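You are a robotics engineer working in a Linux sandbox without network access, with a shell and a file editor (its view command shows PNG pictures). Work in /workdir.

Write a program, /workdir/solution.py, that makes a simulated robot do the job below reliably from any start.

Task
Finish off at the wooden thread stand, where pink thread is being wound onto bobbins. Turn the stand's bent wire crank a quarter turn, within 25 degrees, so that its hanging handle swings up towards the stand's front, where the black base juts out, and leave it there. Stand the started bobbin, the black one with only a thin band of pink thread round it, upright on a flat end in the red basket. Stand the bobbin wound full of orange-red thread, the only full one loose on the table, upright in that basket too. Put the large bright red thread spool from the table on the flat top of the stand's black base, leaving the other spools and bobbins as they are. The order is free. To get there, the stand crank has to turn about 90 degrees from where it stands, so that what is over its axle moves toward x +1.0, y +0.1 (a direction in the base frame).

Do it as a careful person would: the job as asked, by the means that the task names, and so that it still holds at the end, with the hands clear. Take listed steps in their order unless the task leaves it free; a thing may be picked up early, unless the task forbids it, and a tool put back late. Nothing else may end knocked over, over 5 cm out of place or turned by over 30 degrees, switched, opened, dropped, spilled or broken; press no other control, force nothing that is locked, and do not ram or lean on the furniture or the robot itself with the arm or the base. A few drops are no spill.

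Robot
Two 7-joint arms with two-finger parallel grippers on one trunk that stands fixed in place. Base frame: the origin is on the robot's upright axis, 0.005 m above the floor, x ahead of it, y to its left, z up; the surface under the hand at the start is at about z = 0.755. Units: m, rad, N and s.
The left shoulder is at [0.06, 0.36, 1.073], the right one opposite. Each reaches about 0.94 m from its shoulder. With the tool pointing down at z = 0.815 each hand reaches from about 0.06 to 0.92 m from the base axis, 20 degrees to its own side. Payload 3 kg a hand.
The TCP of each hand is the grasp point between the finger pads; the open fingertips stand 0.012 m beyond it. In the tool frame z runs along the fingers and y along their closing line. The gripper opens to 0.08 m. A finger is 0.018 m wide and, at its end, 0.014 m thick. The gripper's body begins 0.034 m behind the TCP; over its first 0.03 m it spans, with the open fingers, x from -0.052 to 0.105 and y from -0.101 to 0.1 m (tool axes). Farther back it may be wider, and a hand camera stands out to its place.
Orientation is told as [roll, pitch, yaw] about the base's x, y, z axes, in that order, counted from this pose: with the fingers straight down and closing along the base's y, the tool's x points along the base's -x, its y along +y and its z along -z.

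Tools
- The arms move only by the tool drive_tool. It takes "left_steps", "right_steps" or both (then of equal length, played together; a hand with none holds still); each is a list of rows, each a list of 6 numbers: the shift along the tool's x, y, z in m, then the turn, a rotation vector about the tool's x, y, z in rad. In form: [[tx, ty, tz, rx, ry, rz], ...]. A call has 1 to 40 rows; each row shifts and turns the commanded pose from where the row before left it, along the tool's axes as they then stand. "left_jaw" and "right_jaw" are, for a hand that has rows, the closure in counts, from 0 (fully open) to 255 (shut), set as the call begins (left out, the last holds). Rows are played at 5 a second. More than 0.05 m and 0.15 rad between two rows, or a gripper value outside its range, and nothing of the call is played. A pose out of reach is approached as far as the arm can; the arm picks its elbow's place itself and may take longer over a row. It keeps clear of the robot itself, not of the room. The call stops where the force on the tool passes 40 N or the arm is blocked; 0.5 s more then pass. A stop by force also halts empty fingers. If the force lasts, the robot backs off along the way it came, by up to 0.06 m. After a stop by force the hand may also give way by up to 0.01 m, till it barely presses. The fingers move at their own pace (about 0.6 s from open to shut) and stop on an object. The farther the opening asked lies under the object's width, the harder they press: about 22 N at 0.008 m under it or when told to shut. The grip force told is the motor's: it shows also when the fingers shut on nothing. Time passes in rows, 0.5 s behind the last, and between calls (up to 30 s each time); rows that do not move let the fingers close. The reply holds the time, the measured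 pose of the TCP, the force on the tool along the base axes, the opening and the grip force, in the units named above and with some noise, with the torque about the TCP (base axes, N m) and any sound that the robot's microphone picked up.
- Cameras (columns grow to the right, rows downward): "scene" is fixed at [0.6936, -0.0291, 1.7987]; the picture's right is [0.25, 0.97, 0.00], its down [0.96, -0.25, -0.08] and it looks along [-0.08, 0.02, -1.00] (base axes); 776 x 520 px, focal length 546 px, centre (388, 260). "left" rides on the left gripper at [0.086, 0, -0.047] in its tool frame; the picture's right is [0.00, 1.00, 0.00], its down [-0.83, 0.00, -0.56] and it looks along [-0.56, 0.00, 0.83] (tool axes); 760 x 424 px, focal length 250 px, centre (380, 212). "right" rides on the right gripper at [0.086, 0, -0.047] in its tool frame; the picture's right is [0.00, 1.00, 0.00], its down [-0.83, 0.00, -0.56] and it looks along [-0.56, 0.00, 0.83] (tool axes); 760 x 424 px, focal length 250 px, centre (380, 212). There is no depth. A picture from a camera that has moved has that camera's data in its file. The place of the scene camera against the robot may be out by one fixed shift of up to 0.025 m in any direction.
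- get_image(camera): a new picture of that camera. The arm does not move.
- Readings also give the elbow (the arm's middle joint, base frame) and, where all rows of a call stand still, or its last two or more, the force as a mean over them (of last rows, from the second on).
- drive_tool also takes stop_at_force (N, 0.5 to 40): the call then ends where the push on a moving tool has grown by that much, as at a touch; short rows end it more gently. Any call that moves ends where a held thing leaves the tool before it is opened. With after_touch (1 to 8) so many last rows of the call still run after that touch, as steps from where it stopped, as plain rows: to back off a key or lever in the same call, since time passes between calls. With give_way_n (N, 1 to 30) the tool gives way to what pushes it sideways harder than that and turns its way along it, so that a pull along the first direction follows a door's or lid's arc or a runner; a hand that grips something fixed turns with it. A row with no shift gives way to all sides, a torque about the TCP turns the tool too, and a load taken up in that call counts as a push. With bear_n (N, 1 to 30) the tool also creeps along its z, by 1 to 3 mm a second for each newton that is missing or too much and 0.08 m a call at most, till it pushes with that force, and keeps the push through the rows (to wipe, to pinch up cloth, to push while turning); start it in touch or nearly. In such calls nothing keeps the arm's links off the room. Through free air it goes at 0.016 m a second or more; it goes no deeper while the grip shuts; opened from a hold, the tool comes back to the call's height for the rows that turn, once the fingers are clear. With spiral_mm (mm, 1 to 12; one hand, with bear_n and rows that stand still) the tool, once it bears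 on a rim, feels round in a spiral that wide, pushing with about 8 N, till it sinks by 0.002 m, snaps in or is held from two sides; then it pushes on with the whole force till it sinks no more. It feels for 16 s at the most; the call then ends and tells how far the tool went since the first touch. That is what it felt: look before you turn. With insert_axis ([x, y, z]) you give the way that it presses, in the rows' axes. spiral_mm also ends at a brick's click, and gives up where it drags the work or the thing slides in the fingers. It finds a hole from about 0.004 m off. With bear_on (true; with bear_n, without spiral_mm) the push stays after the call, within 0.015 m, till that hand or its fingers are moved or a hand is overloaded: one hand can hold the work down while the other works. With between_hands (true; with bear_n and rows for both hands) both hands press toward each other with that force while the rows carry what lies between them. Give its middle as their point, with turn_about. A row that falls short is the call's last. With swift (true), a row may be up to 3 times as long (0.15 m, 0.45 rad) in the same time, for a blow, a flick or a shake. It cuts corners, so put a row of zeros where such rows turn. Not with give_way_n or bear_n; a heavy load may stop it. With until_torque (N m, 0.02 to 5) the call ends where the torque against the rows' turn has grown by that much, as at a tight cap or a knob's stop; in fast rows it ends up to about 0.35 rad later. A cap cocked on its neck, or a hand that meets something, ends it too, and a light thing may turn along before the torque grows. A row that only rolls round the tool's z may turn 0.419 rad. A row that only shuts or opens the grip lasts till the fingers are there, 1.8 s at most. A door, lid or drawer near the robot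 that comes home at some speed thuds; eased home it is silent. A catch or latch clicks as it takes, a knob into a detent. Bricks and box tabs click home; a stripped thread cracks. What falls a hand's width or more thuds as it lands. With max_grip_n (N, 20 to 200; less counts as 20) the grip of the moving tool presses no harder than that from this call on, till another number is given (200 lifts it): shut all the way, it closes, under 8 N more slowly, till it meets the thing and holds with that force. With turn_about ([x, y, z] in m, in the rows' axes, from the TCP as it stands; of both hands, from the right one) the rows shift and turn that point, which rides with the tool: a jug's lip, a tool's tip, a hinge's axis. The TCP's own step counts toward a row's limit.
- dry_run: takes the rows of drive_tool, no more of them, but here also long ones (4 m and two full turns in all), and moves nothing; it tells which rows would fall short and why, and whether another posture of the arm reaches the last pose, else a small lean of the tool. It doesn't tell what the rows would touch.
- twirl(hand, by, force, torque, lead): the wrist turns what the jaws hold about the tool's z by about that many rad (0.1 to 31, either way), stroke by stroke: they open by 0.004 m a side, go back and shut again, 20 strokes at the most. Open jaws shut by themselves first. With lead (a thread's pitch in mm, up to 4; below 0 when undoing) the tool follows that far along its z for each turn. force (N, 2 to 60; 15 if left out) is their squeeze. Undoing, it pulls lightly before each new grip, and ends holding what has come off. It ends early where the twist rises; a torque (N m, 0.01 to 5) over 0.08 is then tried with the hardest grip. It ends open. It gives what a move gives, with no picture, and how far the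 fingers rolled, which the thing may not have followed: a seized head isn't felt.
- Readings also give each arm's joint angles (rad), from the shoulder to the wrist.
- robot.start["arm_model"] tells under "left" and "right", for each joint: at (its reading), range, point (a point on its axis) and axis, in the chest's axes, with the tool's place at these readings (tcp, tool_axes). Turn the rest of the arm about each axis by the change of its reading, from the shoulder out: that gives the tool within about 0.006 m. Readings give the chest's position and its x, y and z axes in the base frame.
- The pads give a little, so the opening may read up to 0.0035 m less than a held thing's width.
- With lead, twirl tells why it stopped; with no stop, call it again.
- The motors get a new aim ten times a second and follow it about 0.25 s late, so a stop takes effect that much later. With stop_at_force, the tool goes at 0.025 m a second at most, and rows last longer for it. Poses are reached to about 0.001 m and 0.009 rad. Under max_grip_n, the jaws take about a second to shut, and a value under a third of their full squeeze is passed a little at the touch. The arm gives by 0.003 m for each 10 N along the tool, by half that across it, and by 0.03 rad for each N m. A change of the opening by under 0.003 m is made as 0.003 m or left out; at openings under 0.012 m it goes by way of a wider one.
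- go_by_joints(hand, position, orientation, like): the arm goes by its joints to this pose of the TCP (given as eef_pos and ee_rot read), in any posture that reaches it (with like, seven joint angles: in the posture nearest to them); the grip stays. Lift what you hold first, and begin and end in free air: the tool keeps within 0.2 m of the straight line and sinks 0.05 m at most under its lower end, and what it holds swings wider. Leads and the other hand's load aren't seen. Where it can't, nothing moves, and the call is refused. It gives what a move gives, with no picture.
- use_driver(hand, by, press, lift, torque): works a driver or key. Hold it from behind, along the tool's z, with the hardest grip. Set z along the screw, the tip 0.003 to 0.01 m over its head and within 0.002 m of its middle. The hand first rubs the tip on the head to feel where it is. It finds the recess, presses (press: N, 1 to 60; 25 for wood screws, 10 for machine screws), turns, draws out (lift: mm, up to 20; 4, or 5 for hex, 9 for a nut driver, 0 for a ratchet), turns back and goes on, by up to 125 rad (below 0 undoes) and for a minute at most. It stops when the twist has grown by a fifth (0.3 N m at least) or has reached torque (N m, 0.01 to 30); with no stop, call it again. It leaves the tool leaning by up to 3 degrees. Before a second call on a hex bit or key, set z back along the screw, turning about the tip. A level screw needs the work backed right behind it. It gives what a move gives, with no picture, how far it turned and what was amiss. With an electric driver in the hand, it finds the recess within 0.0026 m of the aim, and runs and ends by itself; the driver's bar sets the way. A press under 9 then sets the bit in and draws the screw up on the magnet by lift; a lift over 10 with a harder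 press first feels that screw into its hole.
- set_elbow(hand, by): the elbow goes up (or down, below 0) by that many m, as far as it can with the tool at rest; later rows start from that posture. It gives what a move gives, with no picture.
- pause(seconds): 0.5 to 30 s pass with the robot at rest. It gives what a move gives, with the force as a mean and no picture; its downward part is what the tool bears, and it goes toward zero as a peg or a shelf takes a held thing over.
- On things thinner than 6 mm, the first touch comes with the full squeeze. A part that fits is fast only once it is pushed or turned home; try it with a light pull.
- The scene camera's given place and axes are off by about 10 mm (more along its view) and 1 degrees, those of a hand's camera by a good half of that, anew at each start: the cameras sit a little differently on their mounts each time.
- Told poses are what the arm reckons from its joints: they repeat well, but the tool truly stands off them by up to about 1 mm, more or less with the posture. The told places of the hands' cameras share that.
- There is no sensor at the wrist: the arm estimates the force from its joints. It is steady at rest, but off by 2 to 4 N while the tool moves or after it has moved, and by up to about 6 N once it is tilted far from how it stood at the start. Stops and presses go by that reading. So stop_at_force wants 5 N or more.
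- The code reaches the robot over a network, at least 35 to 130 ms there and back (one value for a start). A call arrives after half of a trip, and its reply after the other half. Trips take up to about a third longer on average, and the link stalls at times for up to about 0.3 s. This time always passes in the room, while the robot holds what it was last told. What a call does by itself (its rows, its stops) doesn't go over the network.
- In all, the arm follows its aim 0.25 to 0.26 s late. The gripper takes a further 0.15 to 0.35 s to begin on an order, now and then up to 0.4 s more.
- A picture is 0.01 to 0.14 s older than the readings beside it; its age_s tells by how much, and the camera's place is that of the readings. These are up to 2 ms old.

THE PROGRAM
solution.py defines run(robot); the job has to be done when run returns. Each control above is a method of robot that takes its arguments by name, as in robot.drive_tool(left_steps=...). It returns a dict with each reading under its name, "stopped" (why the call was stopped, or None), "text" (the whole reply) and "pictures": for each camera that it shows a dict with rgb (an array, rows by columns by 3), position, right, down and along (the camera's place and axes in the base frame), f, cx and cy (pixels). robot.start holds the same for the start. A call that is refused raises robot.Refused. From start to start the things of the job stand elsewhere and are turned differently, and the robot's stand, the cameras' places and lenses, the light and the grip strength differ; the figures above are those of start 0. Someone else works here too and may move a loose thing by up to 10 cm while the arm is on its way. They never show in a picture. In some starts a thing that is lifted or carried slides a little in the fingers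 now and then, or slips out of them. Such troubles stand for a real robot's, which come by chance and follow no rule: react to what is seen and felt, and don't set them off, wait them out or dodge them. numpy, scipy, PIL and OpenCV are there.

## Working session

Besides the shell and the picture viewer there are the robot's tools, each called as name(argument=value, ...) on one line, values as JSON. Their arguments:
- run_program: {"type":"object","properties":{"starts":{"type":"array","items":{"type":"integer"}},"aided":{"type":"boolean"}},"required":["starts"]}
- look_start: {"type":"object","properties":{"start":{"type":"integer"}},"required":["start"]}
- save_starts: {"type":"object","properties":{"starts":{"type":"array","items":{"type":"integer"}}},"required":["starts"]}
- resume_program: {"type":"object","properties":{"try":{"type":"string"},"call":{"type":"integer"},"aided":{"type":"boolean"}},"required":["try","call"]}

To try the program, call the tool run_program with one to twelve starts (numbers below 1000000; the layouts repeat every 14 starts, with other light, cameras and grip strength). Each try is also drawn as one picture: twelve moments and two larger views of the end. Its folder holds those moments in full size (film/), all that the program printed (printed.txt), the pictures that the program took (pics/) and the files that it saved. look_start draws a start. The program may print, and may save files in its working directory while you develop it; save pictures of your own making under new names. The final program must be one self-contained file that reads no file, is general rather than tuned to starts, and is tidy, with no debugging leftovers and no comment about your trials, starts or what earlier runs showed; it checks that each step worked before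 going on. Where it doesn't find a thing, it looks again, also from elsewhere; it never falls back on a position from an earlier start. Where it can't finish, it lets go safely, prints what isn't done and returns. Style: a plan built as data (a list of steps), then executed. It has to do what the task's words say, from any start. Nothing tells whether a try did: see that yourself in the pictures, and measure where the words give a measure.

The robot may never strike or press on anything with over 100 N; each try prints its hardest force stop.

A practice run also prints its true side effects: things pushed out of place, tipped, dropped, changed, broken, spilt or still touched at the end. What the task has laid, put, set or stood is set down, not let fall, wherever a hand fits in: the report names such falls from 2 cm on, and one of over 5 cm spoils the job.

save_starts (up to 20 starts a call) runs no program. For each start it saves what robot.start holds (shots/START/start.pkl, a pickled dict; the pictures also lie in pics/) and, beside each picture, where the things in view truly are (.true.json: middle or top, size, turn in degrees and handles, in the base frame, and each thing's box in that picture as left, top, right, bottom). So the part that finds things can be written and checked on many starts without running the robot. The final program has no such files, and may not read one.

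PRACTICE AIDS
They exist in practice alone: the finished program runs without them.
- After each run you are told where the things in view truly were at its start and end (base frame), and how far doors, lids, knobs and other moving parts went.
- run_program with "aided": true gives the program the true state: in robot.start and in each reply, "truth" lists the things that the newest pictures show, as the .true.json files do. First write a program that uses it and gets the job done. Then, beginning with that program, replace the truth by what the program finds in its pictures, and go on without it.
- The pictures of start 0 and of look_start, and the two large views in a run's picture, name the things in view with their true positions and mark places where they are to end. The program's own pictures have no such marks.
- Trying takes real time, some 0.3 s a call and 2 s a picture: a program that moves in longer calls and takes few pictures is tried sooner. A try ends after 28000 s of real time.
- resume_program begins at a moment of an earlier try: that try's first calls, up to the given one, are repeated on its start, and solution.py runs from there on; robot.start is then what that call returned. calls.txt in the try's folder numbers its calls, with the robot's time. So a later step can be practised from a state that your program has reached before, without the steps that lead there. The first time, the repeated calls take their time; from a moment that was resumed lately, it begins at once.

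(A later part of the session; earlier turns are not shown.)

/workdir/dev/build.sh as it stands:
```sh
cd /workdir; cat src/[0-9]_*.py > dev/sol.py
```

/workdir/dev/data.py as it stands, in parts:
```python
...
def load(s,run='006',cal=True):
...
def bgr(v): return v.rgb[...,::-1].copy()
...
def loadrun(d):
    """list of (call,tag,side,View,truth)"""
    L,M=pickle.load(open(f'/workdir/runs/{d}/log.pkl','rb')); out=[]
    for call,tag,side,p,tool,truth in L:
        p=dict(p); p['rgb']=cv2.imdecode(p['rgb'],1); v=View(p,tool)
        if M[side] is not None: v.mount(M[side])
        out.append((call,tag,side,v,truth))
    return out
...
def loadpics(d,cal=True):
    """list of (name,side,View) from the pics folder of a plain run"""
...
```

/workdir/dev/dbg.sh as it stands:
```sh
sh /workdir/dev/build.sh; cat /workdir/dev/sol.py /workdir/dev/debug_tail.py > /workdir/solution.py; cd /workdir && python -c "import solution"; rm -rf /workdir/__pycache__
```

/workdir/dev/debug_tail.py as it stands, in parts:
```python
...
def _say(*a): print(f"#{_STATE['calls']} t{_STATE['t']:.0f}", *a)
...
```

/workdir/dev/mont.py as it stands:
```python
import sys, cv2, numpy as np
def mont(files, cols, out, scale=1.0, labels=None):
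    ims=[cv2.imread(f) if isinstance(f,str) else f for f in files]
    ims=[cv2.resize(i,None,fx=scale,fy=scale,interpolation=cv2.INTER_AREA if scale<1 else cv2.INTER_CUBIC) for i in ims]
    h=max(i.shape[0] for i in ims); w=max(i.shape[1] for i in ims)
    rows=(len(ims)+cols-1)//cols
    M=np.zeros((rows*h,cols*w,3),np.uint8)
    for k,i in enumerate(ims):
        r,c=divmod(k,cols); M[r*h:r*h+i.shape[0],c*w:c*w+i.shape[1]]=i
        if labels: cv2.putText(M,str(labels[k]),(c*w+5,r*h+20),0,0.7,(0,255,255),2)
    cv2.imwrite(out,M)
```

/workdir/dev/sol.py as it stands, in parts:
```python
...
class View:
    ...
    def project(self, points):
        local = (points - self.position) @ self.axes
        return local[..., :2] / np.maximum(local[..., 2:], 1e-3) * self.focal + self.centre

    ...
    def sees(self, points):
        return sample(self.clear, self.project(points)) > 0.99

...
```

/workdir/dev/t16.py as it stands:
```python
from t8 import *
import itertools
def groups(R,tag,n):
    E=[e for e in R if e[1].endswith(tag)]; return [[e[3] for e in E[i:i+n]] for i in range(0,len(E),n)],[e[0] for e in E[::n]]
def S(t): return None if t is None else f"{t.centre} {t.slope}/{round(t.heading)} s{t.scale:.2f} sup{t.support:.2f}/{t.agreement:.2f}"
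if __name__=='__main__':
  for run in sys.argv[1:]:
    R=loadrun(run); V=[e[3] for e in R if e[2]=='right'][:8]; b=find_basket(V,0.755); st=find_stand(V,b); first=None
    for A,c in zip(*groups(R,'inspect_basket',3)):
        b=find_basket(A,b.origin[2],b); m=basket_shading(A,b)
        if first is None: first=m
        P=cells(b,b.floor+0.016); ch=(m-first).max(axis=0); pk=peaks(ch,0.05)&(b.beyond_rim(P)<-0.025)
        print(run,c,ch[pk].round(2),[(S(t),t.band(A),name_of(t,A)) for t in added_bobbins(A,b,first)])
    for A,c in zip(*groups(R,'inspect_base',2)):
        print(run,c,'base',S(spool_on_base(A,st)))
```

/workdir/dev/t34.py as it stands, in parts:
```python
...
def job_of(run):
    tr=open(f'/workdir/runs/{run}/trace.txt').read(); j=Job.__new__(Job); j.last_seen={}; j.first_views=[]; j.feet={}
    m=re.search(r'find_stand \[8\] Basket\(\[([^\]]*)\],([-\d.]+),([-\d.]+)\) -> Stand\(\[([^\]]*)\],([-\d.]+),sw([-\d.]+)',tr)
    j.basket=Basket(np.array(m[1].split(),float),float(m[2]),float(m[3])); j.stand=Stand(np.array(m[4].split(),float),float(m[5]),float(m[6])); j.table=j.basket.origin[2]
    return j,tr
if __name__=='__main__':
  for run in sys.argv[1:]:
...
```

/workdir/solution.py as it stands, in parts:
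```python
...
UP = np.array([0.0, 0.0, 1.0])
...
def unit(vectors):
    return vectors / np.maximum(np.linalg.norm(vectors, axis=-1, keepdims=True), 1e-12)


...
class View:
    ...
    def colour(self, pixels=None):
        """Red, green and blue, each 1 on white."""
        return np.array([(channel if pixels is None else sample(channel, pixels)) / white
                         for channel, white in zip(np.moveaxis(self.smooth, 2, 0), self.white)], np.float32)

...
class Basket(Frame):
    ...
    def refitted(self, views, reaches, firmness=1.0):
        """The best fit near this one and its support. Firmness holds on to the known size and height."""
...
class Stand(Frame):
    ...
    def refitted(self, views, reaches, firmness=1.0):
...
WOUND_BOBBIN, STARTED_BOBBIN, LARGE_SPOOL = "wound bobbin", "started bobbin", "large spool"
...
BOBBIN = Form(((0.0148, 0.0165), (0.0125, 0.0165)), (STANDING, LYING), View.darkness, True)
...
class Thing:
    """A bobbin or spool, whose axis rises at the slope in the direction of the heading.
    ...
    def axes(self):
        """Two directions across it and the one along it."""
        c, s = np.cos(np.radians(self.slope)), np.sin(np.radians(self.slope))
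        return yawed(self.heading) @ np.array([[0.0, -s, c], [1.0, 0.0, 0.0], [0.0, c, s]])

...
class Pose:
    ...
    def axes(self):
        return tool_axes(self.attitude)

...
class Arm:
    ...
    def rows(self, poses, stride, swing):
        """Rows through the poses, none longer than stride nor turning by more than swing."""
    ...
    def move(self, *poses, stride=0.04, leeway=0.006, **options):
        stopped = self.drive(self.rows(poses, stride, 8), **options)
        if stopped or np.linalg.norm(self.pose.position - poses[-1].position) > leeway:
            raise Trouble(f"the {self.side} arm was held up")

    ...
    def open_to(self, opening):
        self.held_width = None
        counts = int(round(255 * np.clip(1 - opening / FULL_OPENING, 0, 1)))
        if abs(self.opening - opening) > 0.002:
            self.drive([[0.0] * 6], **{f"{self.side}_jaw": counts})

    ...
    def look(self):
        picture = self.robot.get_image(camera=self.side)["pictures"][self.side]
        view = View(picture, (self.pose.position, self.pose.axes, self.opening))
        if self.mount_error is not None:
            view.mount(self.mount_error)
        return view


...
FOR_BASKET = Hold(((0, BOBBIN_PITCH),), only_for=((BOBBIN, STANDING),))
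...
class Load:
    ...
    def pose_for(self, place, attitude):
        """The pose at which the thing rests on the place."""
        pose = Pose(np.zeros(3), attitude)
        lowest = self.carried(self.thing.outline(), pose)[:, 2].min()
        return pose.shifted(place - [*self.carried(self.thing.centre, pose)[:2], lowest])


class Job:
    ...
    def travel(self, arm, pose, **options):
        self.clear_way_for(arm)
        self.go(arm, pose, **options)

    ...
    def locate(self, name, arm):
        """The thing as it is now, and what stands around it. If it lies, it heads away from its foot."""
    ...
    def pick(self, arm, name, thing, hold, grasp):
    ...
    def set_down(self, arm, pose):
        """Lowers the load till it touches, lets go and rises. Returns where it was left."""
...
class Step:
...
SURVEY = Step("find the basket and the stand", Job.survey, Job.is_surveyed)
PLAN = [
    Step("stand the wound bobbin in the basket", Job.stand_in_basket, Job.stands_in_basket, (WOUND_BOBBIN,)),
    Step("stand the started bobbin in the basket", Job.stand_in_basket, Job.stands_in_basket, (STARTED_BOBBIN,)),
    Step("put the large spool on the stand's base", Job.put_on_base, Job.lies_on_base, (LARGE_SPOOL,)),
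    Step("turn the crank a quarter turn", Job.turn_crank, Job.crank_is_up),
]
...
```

run_program(starts=[307,308,309,310,311,312,313])

```text
start 307: the program ran to its end; ended at 271 s after 172 calls; force stops 0; side effects: none; picture: runs/033_start307/film.png
truly, at the start (base frame, m): stand crank middle [0.889, -0.003, 0.963], turned to 0.0 degrees (shut 0.0, open 360.0); started bobbin middle [0.63, 0.113, 0.777], turned 115.0 degrees; red basket top [0.748, -0.172, 0.766], turned -95.0 degrees; wound bobbin middle [0.514, -0.045, 0.777], turned 88.0 degrees; large thread spool middle [0.48, 0.172, 0.782], turned -90.0 degrees; thread stand base top [0.814, 0.071, 0.841], turned -90.0 degrees; right lid clip middle [0.632, 0.412, 0.857], turned to 0.0 degrees (shut 0.0, open 95.0); empty bobbin middle [0.652, 0.271, 0.777], turned -52.0 degrees; front lid clip middle [0.538, 0.479, 0.857], turned to 0.0 degrees (shut 0.0, open 95.0); empty bobbin middle [0.685, 0.262, 0.777], turned -51.0 degrees; empty bobbin middle [0.692, 0.228, 0.777], turned -30.0 degrees; clip lid middle [0.633, 0.479, 0.866], turned -90.0 degrees; empty bobbin middle [0.674, 0.297, 0.777], turned -77.0 degrees; empty bobbin middle [0.666, 0.331, 0.777], turned -40.0 degrees; filament tape roll middle [0.58, -0.451, 0.82], turned 118.0 degrees; empty bobbin middle [0.711, 0.291, 0.777], turned -31.0 degrees
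truly, at the end (base frame, m): stand crank middle [0.879, -0.004, 0.981], turned to -89.5 degrees (shut 0.0, open 360.0); started bobbin middle [0.676, -0.159, 0.781], turned 52.0 degrees; red basket top [0.748, -0.172, 0.766], turned -95.0 degrees; wound bobbin middle [0.7, -0.189, 0.781], turned 125.0 degrees; large thread spool middle [0.796, 0.039, 0.861], turned -75.0 degrees; thread stand base top [0.814, 0.07, 0.841], turned -90.0 degrees; front lid clip middle [0.538, 0.479, 0.857], turned to 0.0 degrees (shut 0.0, open 95.0); clip lid middle [0.633, 0.479, 0.866], turned -90.0 degrees; left lid clip middle [0.633, 0.545, 0.857], turned to 0.0 degrees (shut 0.0, open 95.0); right lid clip middle [0.632, 0.412, 0.857], turned to 0.0 degrees (shut 0.0, open 95.0); back lid clip middle [0.728, 0.478, 0.857], turned to 0.0 degrees (shut 0.0, open 95.0); clear box middle [0.633, 0.479, 0.815], turned -90.0 degrees; yellow lure middle [0.816, 0.441, 0.908], turned -132.0 degrees; squat reel box lid middle [0.81, 0.59, 0.889], turned to -0.0 degrees (shut 0.0, open 120.0); medium silver lure middle [0.629, 0.48, 0.776], turned -75.0 degrees
truly, parts that move: stand crank turns from 0 (shut) to 360 (open) degrees: 0 at the start, -89.5 to 0.1 on the way, -89.5 at the end; right lid clip turns from 0 (shut) to 95 (open) degrees: 0 at the start, 0 to 0 on the way, 0 at the end; front lid clip turns from 0 (shut) to 95 (open) degrees: 0 at the start, 0 to 0 on the way, 0 at the end; supply spool turns from 0 (shut) to 360 (open) degrees: 0 at the start, 0 to 522.5 on the way, 522.5 at the end; tall reel box lid turns from 0 (shut) to 120 (open) degrees: -0 at the start, -0 to -0 on the way, -0 at the end; left lid clip turns from 0 (shut) to 95 (open) degrees: 0 at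 the start, 0 to 0 on the way, 0 at the end; back lid clip turns from 0 (shut) to 95 (open) degrees: 0 at the start, 0 to 0 on the way, 0 at the end; squat reel box lid turns from 0 (shut) to 120 (open) degrees: -0 at the start, -0 to -0 on the way, -0 at the end

start 308: the program ran to its end; ended at 326 s after 195 calls; force stops 0; side effects: none; picture: runs/033_start308/film.png
truly, at the start (base frame, m): stand crank middle [0.925, 0.047, 0.955], turned to 0.0 degrees (shut 0.0, open 360.0); started bobbin middle [0.658, 0.054, 0.77], turned -121.0 degrees; red basket top [0.806, -0.138, 0.758], turned -88.0 degrees; wound bobbin middle [0.53, -0.102, 0.77], turned 166.0 degrees; large thread spool middle [0.498, 0.171, 0.774], turned -84.0 degrees; thread stand base top [0.842, 0.111, 0.833], turned -84.0 degrees; right lid clip middle [0.621, 0.428, 0.849], turned to 0.0 degrees (shut 0.0, open 95.0); empty bobbin middle [0.657, 0.29, 0.77], turned -45.0 degrees; filament tape roll middle [0.669, -0.436, 0.814], turned 125.0 degrees; empty bobbin middle [0.702, 0.252, 0.77], turned -23.0 degrees; empty bobbin middle [0.691, 0.285, 0.77], turned -45.0 degrees; front lid clip middle [0.519, 0.483, 0.849], turned to 0.0 degrees (shut 0.0, open 95.0); empty bobbin middle [0.676, 0.319, 0.77], turned -70.0 degrees; clip lid middle [0.613, 0.494, 0.858], turned -84.0 degrees; empty bobbin middle [0.664, 0.352, 0.77], turned -33.0 degrees; empty bobbin middle [0.713, 0.317, 0.77], turned -24.0 degrees
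truly, at the end (base frame, m): stand crank middle [0.915, 0.046, 0.973], turned to -89.8 degrees (shut 0.0, open 360.0); started bobbin middle [0.74, -0.124, 0.774], turned 133.0 degrees; red basket top [0.806, -0.138, 0.758], turned -88.0 degrees; wound bobbin middle [0.76, -0.163, 0.774], turned 13.0 degrees; large thread spool middle [0.826, 0.077, 0.853], turned -68.0 degrees; thread stand base top [0.842, 0.111, 0.833], turned -83.0 degrees; front lid clip middle [0.519, 0.483, 0.849], turned to 0.0 degrees (shut 0.0, open 95.0); clip lid middle [0.613, 0.494, 0.858], turned -84.0 degrees; left lid clip middle [0.606, 0.56, 0.849], turned to 0.0 degrees (shut 0.0, open 95.0); right lid clip middle [0.621, 0.428, 0.849], turned to 0.0 degrees (shut 0.0, open 95.0); back lid clip middle [0.708, 0.505, 0.849], turned to 0.0 degrees (shut 0.0, open 95.0); clear box middle [0.613, 0.494, 0.807], turned -84.0 degrees; yellow lure middle [0.799, 0.479, 0.89], turned -124.0 degrees; squat reel box lid middle [0.776, 0.626, 0.879], turned to -0.0 degrees (shut 0.0, open 120.0); medium silver lure middle [0.609, 0.495, 0.767], turned -68.0 degrees
truly, parts that move: stand crank turns from 0 (shut) to 360 (open) degrees: 0 at the start, -89.8 to 0.1 on the way, -89.8 at the end; right lid clip turns from 0 (shut) to 95 (open) degrees: 0 at the start, 0 to 0 on the way, 0 at the end; front lid clip turns from 0 (shut) to 95 (open) degrees: 0 at the start, 0 to 0 on the way, 0 at the end; supply spool turns from 0 (shut) to 360 (open) degrees: 0 at the start, 0 to 475.2 on the way, 475.2 at the end; left lid clip turns from 0 (shut) to 95 (open) degrees: 0 at the start, 0 to 0 on the way, 0 at the end; back lid clip turns from 0 (shut) to 95 (open) degrees: 0 at the start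, 0 to 0 on the way, 0 at the end; squat reel box lid turns from 0 (shut) to 120 (open) degrees: -0 at the start, -0 to -0 on the way, -0 at the end
While trying to stand the wound bobbin in the basket: the wound bobbin is no longer where it was.

start 309: the program ran to its end; ended at 258 s after 167 calls; force stops 0; side effects: none; picture: runs/033_start309/film.png
truly, at the start (base frame, m): stand crank middle [0.894, -0.104, 0.962], turned to 0.0 degrees (shut 0.0, open 360.0); started bobbin middle [0.617, 0.01, 0.777], turned -11.0 degrees; red basket top [0.741, -0.263, 0.765], turned -99.0 degrees; wound bobbin middle [0.444, -0.036, 0.777], turned 36.0 degrees; large thread spool middle [0.498, 0.1, 0.781], turned -95.0 degrees; thread stand base top [0.824, -0.024, 0.84], turned -95.0 degrees; right lid clip middle [0.668, 0.329, 0.856], turned to 0.0 degrees (shut 0.0, open 95.0); front lid clip middle [0.578, 0.402, 0.856], turned to 0.0 degrees (shut 0.0, open 95.0); clip lid middle [0.673, 0.395, 0.865], turned -95.0 degrees; filament tape roll middle [0.551, -0.529, 0.821], turned 114.0 degrees; empty bobbin middle [0.677, 0.186, 0.777], turned -56.0 degrees; empty bobbin middle [0.696, 0.245, 0.777], turned -44.0 degrees; empty bobbin middle [0.701, 0.211, 0.777], turned -81.0 degrees; empty bobbin middle [0.71, 0.175, 0.777], turned -56.0 degrees; back lid clip middle [0.768, 0.387, 0.856], turned to 0.0 degrees (shut 0.0, open 95.0); yellow lure middle [0.853, 0.345, 0.909], turned -136.0 degrees
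truly, at the end (base frame, m): stand crank middle [0.883, -0.105, 0.981], turned to -92.5 degrees (shut 0.0, open 360.0); started bobbin middle [0.678, -0.237, 0.781], turned -56.0 degrees; red basket top [0.741, -0.263, 0.765], turned -99.0 degrees; wound bobbin middle [0.69, -0.277, 0.781], turned 39.0 degrees; large thread spool middle [0.803, -0.055, 0.86], turned -79.0 degrees; thread stand base top [0.824, -0.026, 0.84], turned -95.0 degrees; front lid clip middle [0.578, 0.402, 0.856], turned to 0.0 degrees (shut 0.0, open 95.0); left lid clip middle [0.678, 0.461, 0.856], turned to 0.0 degrees (shut 0.0, open 95.0); clip lid middle [0.673, 0.395, 0.865], turned -95.0 degrees; right lid clip middle [0.668, 0.329, 0.856], turned to 0.0 degrees (shut 0.0, open 95.0); clear box middle [0.673, 0.395, 0.814], turned -95.0 degrees
truly, parts that move: stand crank turns from 0 (shut) to 360 (open) degrees: 0 at the start, -92.8 to 0.1 on the way, -92.5 at the end; right lid clip turns from 0 (shut) to 95 (open) degrees: 0 at the start, 0 to 0 on the way, 0 at the end; front lid clip turns from 0 (shut) to 95 (open) degrees: 0 at the start, 0 to 0 on the way, 0 at the end; back lid clip turns from 0 (shut) to 95 (open) degrees: 0 at the start, 0 to 0 on the way, 0 at the end; left lid clip turns from 0 (shut) to 95 (open) degrees: 0 at the start, 0 to 0 on the way, 0 at the end; tall reel box lid turns from 0 (shut) to 120 (open) degrees: -0 at the start, -0 to -0 on the way, -0 at the end; supply spool turns from 0 (shut) to 360 (open) degrees: 0 at the start, 0 to 330.8 on the way, 330.8 at the end

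start 310: the program ran to its end; ended at 286 s after 187 calls; force stops 0; side effects: none; picture: runs/033_start310/film.png
truly, at the start (base frame, m): stand crank middle [0.854, -0.011, 0.965], turned to 0.0 degrees (shut 0.0, open 360.0); started bobbin middle [0.458, 0.058, 0.779], turned -36.0 degrees; red basket top [0.716, -0.182, 0.768], turned -94.0 degrees; wound bobbin middle [0.444, -0.031, 0.779], turned -57.0 degrees; large thread spool middle [0.442, 0.158, 0.784], turned -90.0 degrees; thread stand base top [0.778, 0.062, 0.843], turned -90.0 degrees; red basket middle [0.716, -0.182, 0.807], turned -94.0 degrees; filament tape roll middle [0.547, -0.465, 0.825], turned 119.0 degrees; wound bobbin middle [0.718, -0.207, 0.783], turned -36.0 degrees; wound bobbin middle [0.714, -0.168, 0.783], turned -42.0 degrees; wound bobbin middle [0.723, -0.261, 0.783], turned -12.0 degrees; wound bobbin middle [0.719, -0.133, 0.783], turned -53.0 degrees; wound bobbin middle [0.702, -0.1, 0.783], turned -50.0 degrees; wound bobbin middle [0.743, -0.235, 0.783], turned -32.0 degrees; supply spool middle [0.857, 0.057, 0.979], turned to 0.0 degrees (shut 0.0, open 360.0); wound bobbin middle [0.744, -0.182, 0.783], turned -15.0 degrees
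truly, at the end (base frame, m): stand crank middle [0.843, -0.013, 0.983], turned to -90.4 degrees (shut 0.0, open 360.0); started bobbin middle [0.642, -0.171, 0.783], turned -67.0 degrees; red basket top [0.716, -0.182, 0.768], turned -94.0 degrees; wound bobbin middle [0.668, -0.2, 0.783], turned -49.0 degrees; large thread spool middle [0.759, 0.034, 0.863], turned 106.0 degrees; thread stand base top [0.778, 0.061, 0.843], turned -90.0 degrees; front lid clip middle [0.496, 0.466, 0.859], turned to 0.0 degrees (shut 0.0, open 95.0); clip lid middle [0.591, 0.467, 0.868], turned -90.0 degrees; left lid clip middle [0.591, 0.533, 0.859], turned to 0.0 degrees (shut 0.0, open 95.0); right lid clip middle [0.592, 0.401, 0.859], turned to 0.0 degrees (shut 0.0, open 95.0); back lid clip middle [0.686, 0.467, 0.859], turned to 0.0 degrees (shut 0.0, open 95.0); yellow lure middle [0.775, 0.432, 0.908], turned -131.0 degrees; clear box middle [0.591, 0.467, 0.817], turned -90.0 degrees; squat reel box lid middle [0.767, 0.581, 0.893], turned to -0.0 degrees (shut 0.0, open 120.0); medium silver lure middle [0.587, 0.469, 0.777], turned -75.0 degrees; medium silver lure middle [0.615, 0.493, 0.777], turned -77.0 degrees
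truly, parts that move: stand crank turns from 0 (shut) to 360 (open) degrees: 0 at the start, -90.4 to 0 on the way, -90.4 at the end; supply spool turns from 0 (shut) to 360 (open) degrees: 0 at the start, 0 to 0 on the way, 0 at the end; right lid clip turns from 0 (shut) to 95 (open) degrees: 0 at the start, 0 to 0 on the way, 0 at the end; front lid clip turns from 0 (shut) to 95 (open) degrees: 0 at the start, 0 to 0 on the way, 0 at the end; back lid clip turns from 0 (shut) to 95 (open) degrees: 0 at the start, 0 to 0 on the way, 0 at the end; tall reel box lid turns from 0 (shut) to 120 (open) degrees: -0 at the start, -0 to -0 on the way, -0 at the end; left lid clip turns from 0 (shut) to 95 (open) degrees: 0 at the start, 0 to 0 on the way, 0 at the end; squat reel box lid turns from 0 (shut) to 120 (open) degrees: -0 at the start, -0 to -0 on the way, -0 at the end
While trying to put the large spool on the stand's base: the large spool is no longer where it was.

start 311: the program ran to its end; ended at 429 s after 288 calls; force stops 0; side effects: wound bobbin tipped; picture: runs/033_start311/film.png
truly, at the start (base frame, m): stand crank middle [0.924, -0.081, 0.952], turned to 0.0 degrees (shut 0.0, open 360.0); started bobbin middle [0.53, -0.014, 0.766], turned -129.0 degrees; red basket top [0.769, -0.237, 0.755], turned -100.0 degrees; wound bobbin middle [0.446, -0.053, 0.766], turned 19.0 degrees; large thread spool middle [0.533, 0.131, 0.772], turned -96.0 degrees; thread stand base top [0.856, 0.0, 0.83], turned -96.0 degrees; right lid clip middle [0.707, 0.356, 0.846], turned to 0.0 degrees (shut 0.0, open 95.0); empty bobbin middle [0.713, 0.213, 0.766], turned -58.0 degrees; empty bobbin middle [0.746, 0.202, 0.766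], turned -57.0 degrees; empty bobbin middle [0.749, 0.167, 0.766], turned -35.0 degrees; empty bobbin middle [0.738, 0.238, 0.766], turned -82.0 degrees; empty bobbin middle [0.733, 0.272, 0.766], turned -45.0 degrees; empty bobbin middle [0.774, 0.228, 0.766], turned -36.0 degrees; empty bobbin middle [0.787, 0.189, 0.766], turned -91.0 degrees; empty bobbin middle [0.767, 0.262, 0.766], turned -71.0 degrees; clip lid middle [0.713, 0.422, 0.855], turned -96.0 degrees
truly, at the end (base frame, m): stand crank middle [0.914, -0.083, 0.97], turned to -89.9 degrees (shut 0.0, open 360.0); started bobbin middle [0.703, -0.219, 0.77], turned -132.0 degrees; red basket top [0.769, -0.237, 0.755], turned -100.0 degrees; wound bobbin middle [0.723, -0.25, 0.77], turned -25.0 degrees; large thread spool middle [0.835, -0.032, 0.85], turned -80.0 degrees; thread stand base top [0.856, -0.003, 0.83], turned -95.0 degrees; front lid clip middle [0.619, 0.431, 0.846], turned to 0.0 degrees (shut 0.0, open 95.0); clip lid middle [0.713, 0.422, 0.855], turned -96.0 degrees; left lid clip middle [0.72, 0.488, 0.846], turned to 0.0 degrees (shut 0.0, open 95.0); right lid clip middle [0.707, 0.356, 0.846], turned to 0.0 degrees (shut 0.0, open 95.0)
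truly, parts that move: stand crank turns from 0 (shut) to 360 (open) degrees: 0 at the start, -90.5 to 0 on the way, -89.9 at the end; right lid clip turns from 0 (shut) to 95 (open) degrees: 0 at the start, 0 to 0 on the way, 0 at the end; front lid clip turns from 0 (shut) to 95 (open) degrees: 0 at the start, 0 to 0 on the way, 0 at the end; left lid clip turns from 0 (shut) to 95 (open) degrees: 0 at the start, 0 to 0 on the way, 0 at the end; back lid clip turns from 0 (shut) to 95 (open) degrees: 0 at the start, 0 to 0 on the way, 0 at the end; supply spool turns from 0 (shut) to 360 (open) degrees: 0 at the start, 0 to 0 on the way, -0 at the end
While trying to stand the wound bobbin in the basket: it slipped out of the fingers.
While trying to stand the wound bobbin in the basket: it slipped out of the fingers.
While trying to stand the started bobbin in the basket: it slipped out of the fingers.
While trying to stand the started bobbin in the basket: it slipped out of the fingers.

start 312: the program ran to its end; ended at 292 s after 188 calls; force stops 0; side effects: none; picture: runs/033_start312/film.png
truly, at the start (base frame, m): stand crank middle [0.901, -0.007, 0.967], turned to 0.0 degrees (shut 0.0, open 360.0); started bobbin middle [0.592, 0.021, 0.781], turned -81.0 degrees; red basket top [0.754, -0.172, 0.77], turned -97.0 degrees; wound bobbin middle [0.409, -0.06, 0.781], turned 9.0 degrees; large thread spool middle [0.498, 0.182, 0.786], turned -92.0 degrees; thread stand base top [0.829, 0.069, 0.845], turned -92.0 degrees; right lid clip middle [0.66, 0.417, 0.861], turned to 0.0 degrees (shut 0.0, open 95.0); empty bobbin middle [0.674, 0.275, 0.781], turned -54.0 degrees; clip lid middle [0.662, 0.483, 0.87], turned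 -92.0 degrees; front lid clip middle [0.567, 0.487, 0.861], turned to 0.0 degrees (shut 0.0, open 95.0); empty bobbin middle [0.698, 0.3, 0.781], turned -79.0 degrees; empty bobbin middle [0.69, 0.334, 0.781], turned -42.0 degrees; empty bobbin middle [0.707, 0.265, 0.781], turned -54.0 degrees; empty bobbin middle [0.712, 0.23, 0.781], turned -32.0 degrees; empty bobbin middle [0.725, 0.326, 0.781], turned -68.0 degrees; empty bobbin middle [0.734, 0.292, 0.781], turned -33.0 degrees
truly, at the end (base frame, m): stand crank middle [0.891, -0.008, 0.985], turned to -89.7 degrees (shut 0.0, open 360.0); started bobbin middle [0.691, -0.151, 0.785], turned 118.0 degrees; red basket top [0.754, -0.172, 0.77], turned -97.0 degrees; wound bobbin middle [0.702, -0.19, 0.785], turned 46.0 degrees; large thread spool middle [0.807, 0.028, 0.864], turned 71.0 degrees; thread stand base top [0.829, 0.068, 0.845], turned -92.0 degrees; clip lid middle [0.662, 0.483, 0.87], turned -92.0 degrees; right lid clip middle [0.66, 0.417, 0.861], turned to 0.0 degrees (shut 0.0, open 95.0); clear box middle [0.662, 0.483, 0.819], turned -92.0 degrees; back lid clip middle [0.758, 0.479, 0.861], turned to 0.0 degrees (shut 0.0, open 95.0)
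truly, parts that move: stand crank turns from 0 (shut) to 360 (open) degrees: 0 at the start, -91.3 to 0.1 on the way, -89.7 at the end; right lid clip turns from 0 (shut) to 95 (open) degrees: 0 at the start, 0 to 0 on the way, 0 at the end; front lid clip turns from 0 (shut) to 95 (open) degrees: 0 at the start, 0 to 0 on the way, 0 at the end; supply spool turns from 0 (shut) to 360 (open) degrees: 0 at the start, 0 to 352.2 on the way, 352.2 at the end; left lid clip turns from 0 (shut) to 95 (open) degrees: 0 at the start, 0 to 0 on the way, 0 at the end; back lid clip turns from 0 (shut) to 95 (open) degrees: 0 at the start, 0 to 0 on the way, 0 at the end
While trying to put the large spool on the stand's base: the large spool is no longer where it was.

start 313: the program ran to its end; ended at 264 s after 168 calls; force stops 0; side effects: none; picture: runs/033_start313/film.png
truly, at the start (base frame, m): stand crank middle [0.857, -0.05, 0.951], turned to 0.0 degrees (shut 0.0, open 360.0); started bobbin middle [0.568, -0.024, 0.765], turned 153.0 degrees; red basket top [0.716, -0.218, 0.754], turned -95.0 degrees; wound bobbin middle [0.389, -0.039, 0.765], turned 2.0 degrees; large thread spool middle [0.449, 0.128, 0.77], turned -91.0 degrees; thread stand base top [0.783, 0.025, 0.829], turned -91.0 degrees; right lid clip middle [0.603, 0.367, 0.845], turned to 0.0 degrees (shut 0.0, open 95.0); empty bobbin middle [0.622, 0.226, 0.765], turned -53.0 degrees; empty bobbin middle [0.662, 0.182, 0.765], turned -31.0 degrees; empty bobbin middle [0.655, 0.217, 0.765], turned -52.0 degrees; empty bobbin middle [0.645, 0.252, 0.765], turned -77.0 degrees; empty bobbin middle [0.698, 0.208, 0.765], turned -86.0 degrees; empty bobbin middle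 [0.681, 0.245, 0.765], turned -32.0 degrees; empty bobbin middle [0.637, 0.286, 0.765], turned -40.0 degrees; empty bobbin middle [0.671, 0.278, 0.765], turned -66.0 degrees; empty bobbin middle [0.718, 0.244, 0.765], turned -74.0 degrees
truly, at the end (base frame, m): stand crank middle [0.847, -0.051, 0.969], turned to -90.5 degrees (shut 0.0, open 360.0); started bobbin middle [0.664, -0.192, 0.768], turned 135.0 degrees; red basket top [0.716, -0.218, 0.754], turned -95.0 degrees; wound bobbin middle [0.66, -0.232, 0.768], turned 39.0 degrees; large thread spool middle [0.762, -0.007, 0.849], turned -76.0 degrees; thread stand base top [0.783, 0.023, 0.829], turned -91.0 degrees; clip lid middle [0.604, 0.434, 0.854], turned -91.0 degrees; right lid clip middle [0.603, 0.367, 0.845], turned to 0.0 degrees (shut 0.0, open 95.0); clear box middle [0.604, 0.434, 0.803], turned -91.0 degrees; yellow lure middle [0.787, 0.395, 0.895], turned -132.0 degrees; squat reel box lid middle [0.782, 0.544, 0.868], turned to -0.0 degrees (shut 0.0, open 120.0)
truly, parts that move: stand crank turns from 0 (shut) to 360 (open) degrees: 0 at the start, -90.5 to 0.1 on the way, -90.5 at the end; right lid clip turns from 0 (shut) to 95 (open) degrees: 0 at the start, 0 to 0 on the way, 0 at the end; front lid clip turns from 0 (shut) to 95 (open) degrees: 0 at the start, 0 to 0 on the way, 0 at the end; back lid clip turns from 0 (shut) to 95 (open) degrees: 0 at the start, 0 to 0 on the way, 0 at the end; tall reel box lid turns from 0 (shut) to 120 (open) degrees: -0 at the start, -0 to -0 on the way, -0 at the end; supply spool turns from 0 (shut) to 360 (open) degrees: 0 at the start, 0 to 205.2 on the way, 205.2 at the end; left lid clip turns from 0 (shut) to 95 (open) degrees: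 0 at the start, 0 to 0 on the way, 0 at the end; squat reel box lid turns from 0 (shut) to 120 (open) degrees: -0 at the start, -0 to -0 on the way, -0 at the end
```

```bash
cd /workdir/dev && cat > t60.py <<'E'
from data import *
ims=[]
for spec in sys.argv[1:]:
    run,c=spec.split(':'); c=np.array(eval(c)); P=loadpics(run,cal=False)
    v=[v for n,s,v in P if v.sees(c[None])[0] and np.linalg.norm(v.position-c)<0.235][-1]
    k=3; im=cv2.resize(bgr(v),None,fx=k,fy=k,interpolation=cv2.INTER_CUBIC); p=(v.project(c)*k).astype(int)
    im=cv2.copyMakeBorder(im,300,300,300,300,0); ims.append(im[p[1]+100:p[1]+500,p[0]+50:p[0]+550])
cv2.imwrite('/tmp/b.png',np.hstack(ims))
E
python t60.py "033_start311:[0.715,-0.235,0.77]"
```

```text
(no output)
```

View /tmp/b.png

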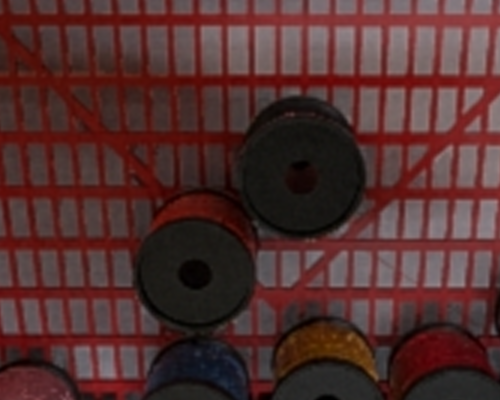

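```bash
cd /workdir && cp solution.py dev/solution_v5.py && rm -rf src_v5 && cp -r src src_v5 && cat > dev/exp_tex.py <<'E'

# ---- experiment: close-ups of the windings
def _scan(job, arm, thing, tag, yaws):
    _STATE['tag'] = tag; n = len(_LOG)
    poses = [Pose(thing.centre + 0.05 * UP, (0, 0, y)) for y in yaws]
    job.travel(arm, poses[0]); arm.open_to(0.08)
    for p in poses:
        arm.move(p); arm.look()
    _say('SCAN', tag, n, len(_LOG), thing.centre.round(5).tolist(), thing.slope, round(float(thing.heading), 1))
def _tex(job, name):
    arm = job.arms[1]
    thing, _ = job.locate(name, arm)
    _scan(job, arm, thing, name[:1] + '_ref', (-72, 0, 72, 144, 196))
    job.pick(arm, name, thing, FOR_BASKET, Pose(FOR_BASKET.poses(thing, arm)[0].position, (0, 14, 0)))
    spot = np.array([0.46, -0.1 if name == WOUND_BOBBIN else 0.0, job.table])
    job.set_down(arm, job.load.pose_for(spot, (0, 14, 130)))
    thing, _ = job.locate(name, arm)
    _scan(job, arm, thing, name[:1] + '_turned', (-60, 0, 60))
    job.pick(arm, name, thing, FOR_BASKET, Pose(FOR_BASKET.poses(thing, arm)[0].position, (0, -22, 30)))
    job.set_down(arm, job.load.pose_for(spot, (0, 55, 30)))
    thing, _ = job.locate(name, arm)
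    _scan(job, arm, thing, name[:1] + '_lying', (-60, 30, 120))
    job.done = getattr(job, 'done', ()) + (name,)
PLAN[:] = [Step('tex', _tex, lambda job, name: name in getattr(job, 'done', ()), (n,)) for n in (WOUND_BOBBIN, STARTED_BOBBIN)]
_carry = carry_out
def carry_out(job, step, attempts): return _carry(job, step, 1 if attempts == 8 or step is SURVEY else 0)
E
sh dev/dbg.sh; cat dev/exp_tex.py >> solution.py
```

```text
(no output)
```

run_program(starts=[301,306,307,309], aided=true)

```text
start 301: the program ran to its end; ended at 308 s after 173 calls; force stops 0; side effects: started bobbin tipped; wound bobbin tipped; picture: runs/034_start301/film.png
truly, at the start (base frame, m): stand crank middle [0.933, -0.121, 0.96], turned to 0.0 degrees (shut 0.0, open 360.0); started bobbin middle [0.615, 0.009, 0.774], turned 115.0 degrees; red basket top [0.777, -0.277, 0.763], turned -100.0 degrees; wound bobbin middle [0.534, -0.173, 0.774], turned 17.0 degrees; large thread spool middle [0.542, 0.091, 0.779], turned -96.0 degrees; thread stand base top [0.865, -0.04, 0.838], turned -96.0 degrees; right lid clip middle [0.717, 0.316, 0.854], turned to 0.0 degrees (shut 0.0, open 95.0); empty bobbin middle [0.723, 0.174, 0.774], turned -58.0 degrees; front lid clip middle [0.629, 0.392, 0.854], turned to 0.0 degrees (shut 0.0, open 95.0); empty bobbin middle [0.748, 0.198, 0.774], turned -82.0 degrees; empty bobbin middle [0.755, 0.162, 0.774], turned -57.0 degrees; empty bobbin middle [0.759, 0.127, 0.774], turned -36.0 degrees; empty bobbin middle [0.743, 0.232, 0.774], turned -45.0 degrees; clip lid middle [0.724, 0.382, 0.863], turned -96.0 degrees; empty bobbin middle [0.784, 0.188, 0.774], turned -37.0 degrees; empty bobbin middle [0.777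, 0.221, 0.774], turned -71.0 degrees
truly, at the end (base frame, m): stand crank middle [0.933, -0.121, 0.96], turned to 0.1 degrees (shut 0.0, open 360.0); started bobbin middle [0.454, 0.003, 0.775], turned -63.0 degrees; red basket top [0.777, -0.277, 0.763], turned -100.0 degrees; wound bobbin middle [0.464, -0.107, 0.776], turned 120.0 degrees; large thread spool middle [0.542, 0.091, 0.779], turned -96.0 degrees; thread stand base top [0.865, -0.04, 0.838], turned -96.0 degrees; front lid clip middle [0.629, 0.392, 0.854], turned to 0.0 degrees (shut 0.0, open 95.0); left lid clip middle [0.73, 0.448, 0.854], turned to 0.0 degrees (shut 0.0, open 95.0); clip lid middle [0.724, 0.382, 0.863], turned -96.0 degrees
truly, parts that move: stand crank turns from 0 (shut) to 360 (open) degrees: 0 at the start, 0 to 0.1 on the way, 0.1 at the end; right lid clip turns from 0 (shut) to 95 (open) degrees: 0 at the start, 0 to 0 on the way, 0 at the end; front lid clip turns from 0 (shut) to 95 (open) degrees: 0 at the start, 0 to 0 on the way, 0 at the end; back lid clip turns from 0 (shut) to 95 (open) degrees: 0 at the start, 0 to 0 on the way, 0 at the end; left lid clip turns from 0 (shut) to 95 (open) degrees: 0 at the start, 0 to 0 on the way, 0 at the end; supply spool turns from 0 (shut) to 360 (open) degrees: 0 at the start, 0 to 0 on the way, 0 at the end

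start 306: the program ran to its end; ended at 204 s after 122 calls; force stops 0; side effects: started bobbin tipped; picture: runs/034_start306/film.png
truly, at the start (base frame, m): stand crank middle [0.912, -0.012, 0.958], turned to 0.0 degrees (shut 0.0, open 360.0); started bobbin middle [0.586, 0.012, 0.772], turned -169.0 degrees; red basket top [0.779, -0.188, 0.761], turned -92.0 degrees; wound bobbin middle [0.52, -0.112, 0.772], turned 31.0 degrees; large thread spool middle [0.495, 0.143, 0.777], turned -88.0 degrees; thread stand base top [0.833, 0.059, 0.836], turned -88.0 degrees; empty bobbin middle [0.704, 0.209, 0.772], turned -27.0 degrees; empty bobbin middle [0.662, 0.25, 0.772], turned -50.0 degrees; empty bobbin middle [0.696, 0.243, 0.772], turned -49.0 degrees; right lid clip middle [0.636, 0.391, 0.852], turned to 0.0 degrees (shut 0.0, open 95.0); empty bobbin middle [0.684, 0.278, 0.772], turned -74.0 degrees; empty bobbin middle [0.739, 0.237, 0.772], turned -83.0 degrees; empty bobbin middle [0.72, 0.273, 0.772], turned -29.0 degrees; empty bobbin middle [0.674, 0.311, 0.772], turned -37.0 degrees; supply spool middle [0.913, 0.056, 0.972], turned to 0.0 degrees (shut 0.0, open 360.0); empty bobbin middle [0.709, 0.305, 0.772], turned -63.0 degrees
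truly, at the end (base frame, m): stand crank middle [0.912, -0.012, 0.958], turned to 0.1 degrees (shut 0.0, open 360.0); started bobbin middle [0.463, -0.001, 0.774], turned -60.0 degrees; red basket top [0.779, -0.188, 0.761], turned -92.0 degrees; wound bobbin middle [0.6, -0.074, 0.772], turned 33.0 degrees; large thread spool middle [0.495, 0.143, 0.777], turned -88.0 degrees; thread stand base top [0.833, 0.059, 0.836], turned -88.0 degrees; front lid clip middle [0.538, 0.453, 0.852], turned to 0.0 degrees (shut 0.0, open 95.0); clip lid middle [0.634, 0.457, 0.861], turned -88.0 degrees; left lid clip middle [0.631, 0.523, 0.852], turned to 0.0 degrees (shut 0.0, open 95.0); right lid clip middle [0.636, 0.391, 0.852], turned to 0.0 degrees (shut 0.0, open 95.0); back lid clip middle [0.729, 0.461, 0.852], turned to 0.0 degrees (shut 0.0, open 95.0); clear box middle [0.633, 0.457, 0.81], turned -88.0 degrees; yellow lure middle [0.818, 0.428, 0.907], turned -129.0 degrees; short silver lure middle [0.569, 0.47, 0.77], turned -8.0 degrees; treble hook middle [0.576, 0.435, 0.772], turned 178.0 degrees; treble hook middle [0.582, 0.418, 0.772], turned -171.0 degrees
truly, parts that move: stand crank turns from 0 (shut) to 360 (open) degrees: 0 at the start, 0 to 0.1 on the way, 0.1 at the end; right lid clip turns from 0 (shut) to 95 (open) degrees: 0 at the start, 0 to 0 on the way, 0 at the end; supply spool turns from 0 (shut) to 360 (open) degrees: 0 at the start, 0 to 0 on the way, 0 at the end; front lid clip turns from 0 (shut) to 95 (open) degrees: 0 at the start, 0 to 0 on the way, 0 at the end; back lid clip turns from 0 (shut) to 95 (open) degrees: 0 at the start, 0 to 0 on the way, 0 at the end; tall reel box lid turns from 0 (shut) to 120 (open) degrees: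 -0 at the start, -0 to -0 on the way, -0 at the end; left lid clip turns from 0 (shut) to 95 (open) degrees: 0 at the start, 0 to 0 on the way, 0 at the end
While trying to tex: the wound bobbin is no longer where it was.
Not done: tex.

start 307: the program ran to its end; ended at 207 s after 127 calls; force stops 0; side effects: wound bobbin tipped; picture: runs/034_start307/film.png
truly, at the start (base frame, m): stand crank middle [0.889, -0.003, 0.963], turned to 0.0 degrees (shut 0.0, open 360.0); started bobbin middle [0.63, 0.113, 0.777], turned 115.0 degrees; red basket top [0.748, -0.172, 0.766], turned -95.0 degrees; wound bobbin middle [0.514, -0.045, 0.777], turned 88.0 degrees; large thread spool middle [0.48, 0.172, 0.782], turned -90.0 degrees; thread stand base top [0.814, 0.071, 0.841], turned -90.0 degrees; right lid clip middle [0.632, 0.412, 0.857], turned to 0.0 degrees (shut 0.0, open 95.0); empty bobbin middle [0.652, 0.271, 0.777], turned -52.0 degrees; front lid clip middle [0.538, 0.479, 0.857], turned to 0.0 degrees (shut 0.0, open 95.0); empty bobbin middle [0.685, 0.262, 0.777], turned -51.0 degrees; empty bobbin middle [0.692, 0.228, 0.777], turned -30.0 degrees; clip lid middle [0.633, 0.479, 0.866], turned -90.0 degrees; empty bobbin middle [0.674, 0.297, 0.777], turned -77.0 degrees; empty bobbin middle [0.666, 0.331, 0.777], turned -40.0 degrees; filament tape roll middle [0.58, -0.451, 0.82], turned 118.0 degrees; empty bobbin middle [0.711, 0.291, 0.777], turned -31.0 degrees
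truly, at the end (base frame, m): 
truly, parts that move: stand crank turns from 0 (shut) to 360 (open) degrees: 0 at the start, 0 to 0 on the way, 0 at the end; right lid clip turns from 0 (shut) to 95 (open) degrees: 0 at the start, 0 to 0 on the way, 0 at the end; front lid clip turns from 0 (shut) to 95 (open) degrees: 0 at the start, 0 to 0 on the way, 0 at the end; supply spool turns from 0 (shut) to 360 (open) degrees: 0 at the start, 0 to 0 on the way, 0 at the end; tall reel box lid turns from 0 (shut) to 120 (open) degrees: -0 at the start, -0 to -0 on the way, -0 at the end; left lid clip turns from 0 (shut) to 95 (open) degrees: 0 at the start, 0 to 0 on the way, 0 at the end; back lid clip turns from 0 (shut) to 95 (open) degrees: 0 at the start, 0 to 0 on the way, 0 at the end
While trying to tex: the started bobbin is no longer where it was.
Not done: tex.

start 309: the program ran to its end; ended at 286 s after 169 calls; force stops 0; side effects: started bobbin tipped; wound bobbin tipped; picture: runs/034_start309/film.png
truly, at the start (base frame, m): stand crank middle [0.894, -0.104, 0.962], turned to 0.0 degrees (shut 0.0, open 360.0); started bobbin middle [0.617, 0.01, 0.777], turned -11.0 degrees; red basket top [0.741, -0.263, 0.765], turned -99.0 degrees; wound bobbin middle [0.444, -0.036, 0.777], turned 36.0 degrees; large thread spool middle [0.498, 0.1, 0.781], turned -95.0 degrees; thread stand base top [0.824, -0.024, 0.84], turned -95.0 degrees; right lid clip middle [0.668, 0.329, 0.856], turned to 0.0 degrees (shut 0.0, open 95.0); front lid clip middle [0.578, 0.402, 0.856], turned to 0.0 degrees (shut 0.0, open 95.0); clip lid middle [0.673, 0.395, 0.865], turned -95.0 degrees; filament tape roll middle [0.551, -0.529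, 0.821], turned 114.0 degrees; empty bobbin middle [0.677, 0.186, 0.777], turned -56.0 degrees; empty bobbin middle [0.696, 0.245, 0.777], turned -44.0 degrees; empty bobbin middle [0.701, 0.211, 0.777], turned -81.0 degrees; empty bobbin middle [0.71, 0.175, 0.777], turned -56.0 degrees; back lid clip middle [0.768, 0.387, 0.856], turned to 0.0 degrees (shut 0.0, open 95.0); yellow lure middle [0.853, 0.345, 0.909], turned -136.0 degrees
truly, at the end (base frame, m): stand crank middle [0.894, -0.104, 0.962], turned to 0.1 degrees (shut 0.0, open 360.0); started bobbin middle [0.463, 0.002, 0.779], turned 120.0 degrees; red basket top [0.741, -0.263, 0.765], turned -99.0 degrees; wound bobbin middle [0.459, -0.096, 0.778], turned 120.0 degrees; large thread spool middle [0.498, 0.1, 0.781], turned -95.0 degrees; thread stand base top [0.824, -0.024, 0.84], turned -95.0 degrees; front lid clip middle [0.578, 0.402, 0.856], turned to 0.0 degrees (shut 0.0, open 95.0); left lid clip middle [0.678, 0.461, 0.856], turned to 0.0 degrees (shut 0.0, open 95.0); clip lid middle [0.673, 0.395, 0.865], turned -95.0 degrees; right lid clip middle [0.668, 0.329, 0.856], turned to 0.0 degrees (shut 0.0, open 95.0); clear box middle [0.673, 0.395, 0.814], turned -95.0 degrees
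truly, parts that move: stand crank turns from 0 (shut) to 360 (open) degrees: 0 at the start, 0 to 0.1 on the way, 0.1 at the end; right lid clip turns from 0 (shut) to 95 (open) degrees: 0 at the start, 0 to 0 on the way, 0 at the end; front lid clip turns from 0 (shut) to 95 (open) degrees: 0 at the start, 0 to 0 on the way, 0 at the end; back lid clip turns from 0 (shut) to 95 (open) degrees: 0 at the start, 0 to 0 on the way, 0 at the end; left lid clip turns from 0 (shut) to 95 (open) degrees: 0 at the start, 0 to 0 on the way, 0 at the end; tall reel box lid turns from 0 (shut) to 120 (open) degrees: -0 at the start, -0 to -0 on the way, -0 at the end; supply spool turns from 0 (shut) to 360 (open) degrees: 0 at the start, 0 to 0 on the way, 0 at the end
```

```bash
cd /workdir && cp dev/solution_v5.py solution.py && cd dev && cat > t61.py <<'E'
from t34 import *
def scans(run):
    R=loadrun(run); j,tr=job_of(run); out={}
    for m in re.finditer(r'SCAN (\w+) (\d+) (\d+) (\[[^\]]*\]) (\d+) ([-\d.]+)',tr):
        vs=[e[3] for e in R[int(m[2]):int(m[3])]]; t=Thing(BOBBIN,np.array(eval(m[4])),int(m[5]),float(m[6]))
        out[m[1]]=(t.refitted(vs,j.table),vs,[e[3] for e in R[int(m[2])-2:int(m[2])]])
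    return out
ANG=np.radians(np.arange(0,360,1.5)); AL=np.arange(-0.012,0.01201,0.0004)
def strip(t,v,r):
    t=t.refitted([v],t.ground,(0.003,0.002),rise=1e-4)
    loc=np.stack(np.broadcast_arrays(r*np.cos(ANG),r*np.sin(ANG),AL[:,None]),axis=-1)*t.scale
    P=t.centre+loc@t.axes.T; e=unit(v.position-P)@t.axes
    climb=(0.0125*t.scale-loc[...,2]*np.sign(e[...,2]))/(np.abs(e[...,2])+1e-3)
    past=np.linalg.norm((loc+climb[...,None]*e)[...,:2],axis=-1)>t.radius+0.0007
    face=(unit(loc[...,:2])*e[...,:2]).sum(-1)
    return v.colour(v.project(P)),face*past*v.sees(P)
if __name__=='__main__':
    cols=[]
    for run in sys.argv[1:]:
        S=scans(run); rows=[]
        for tag,(t,vs,far) in S.items():
            st=[strip(t,v,0.0145 if tag[0]=='w' else 0.0125) for v in vs]
            k=np.argmax([w for _,w in st],axis=0); im=np.zeros((len(AL),len(ANG),3))
            for i,(c,w) in enumerate(st): sel=(k==i)&(w>0.3); im[sel]=np.moveaxis(c,0,-1)[sel]
            im=(255*np.clip(im/np.percentile(im,99.5),0,1))[...,::-1].astype(np.uint8); im=cv2.resize(im,None,fx=3,fy=2.4); cv2.putText(im,tag,(2,14),0,0.5,(0,255,255)); rows.append(im)
        cols.append(np.vstack(rows))
    cv2.imwrite('/tmp/b.png',np.hstack(cols))
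E
python t61.py 034_start301 034_start309
```

```text
(no output)
```

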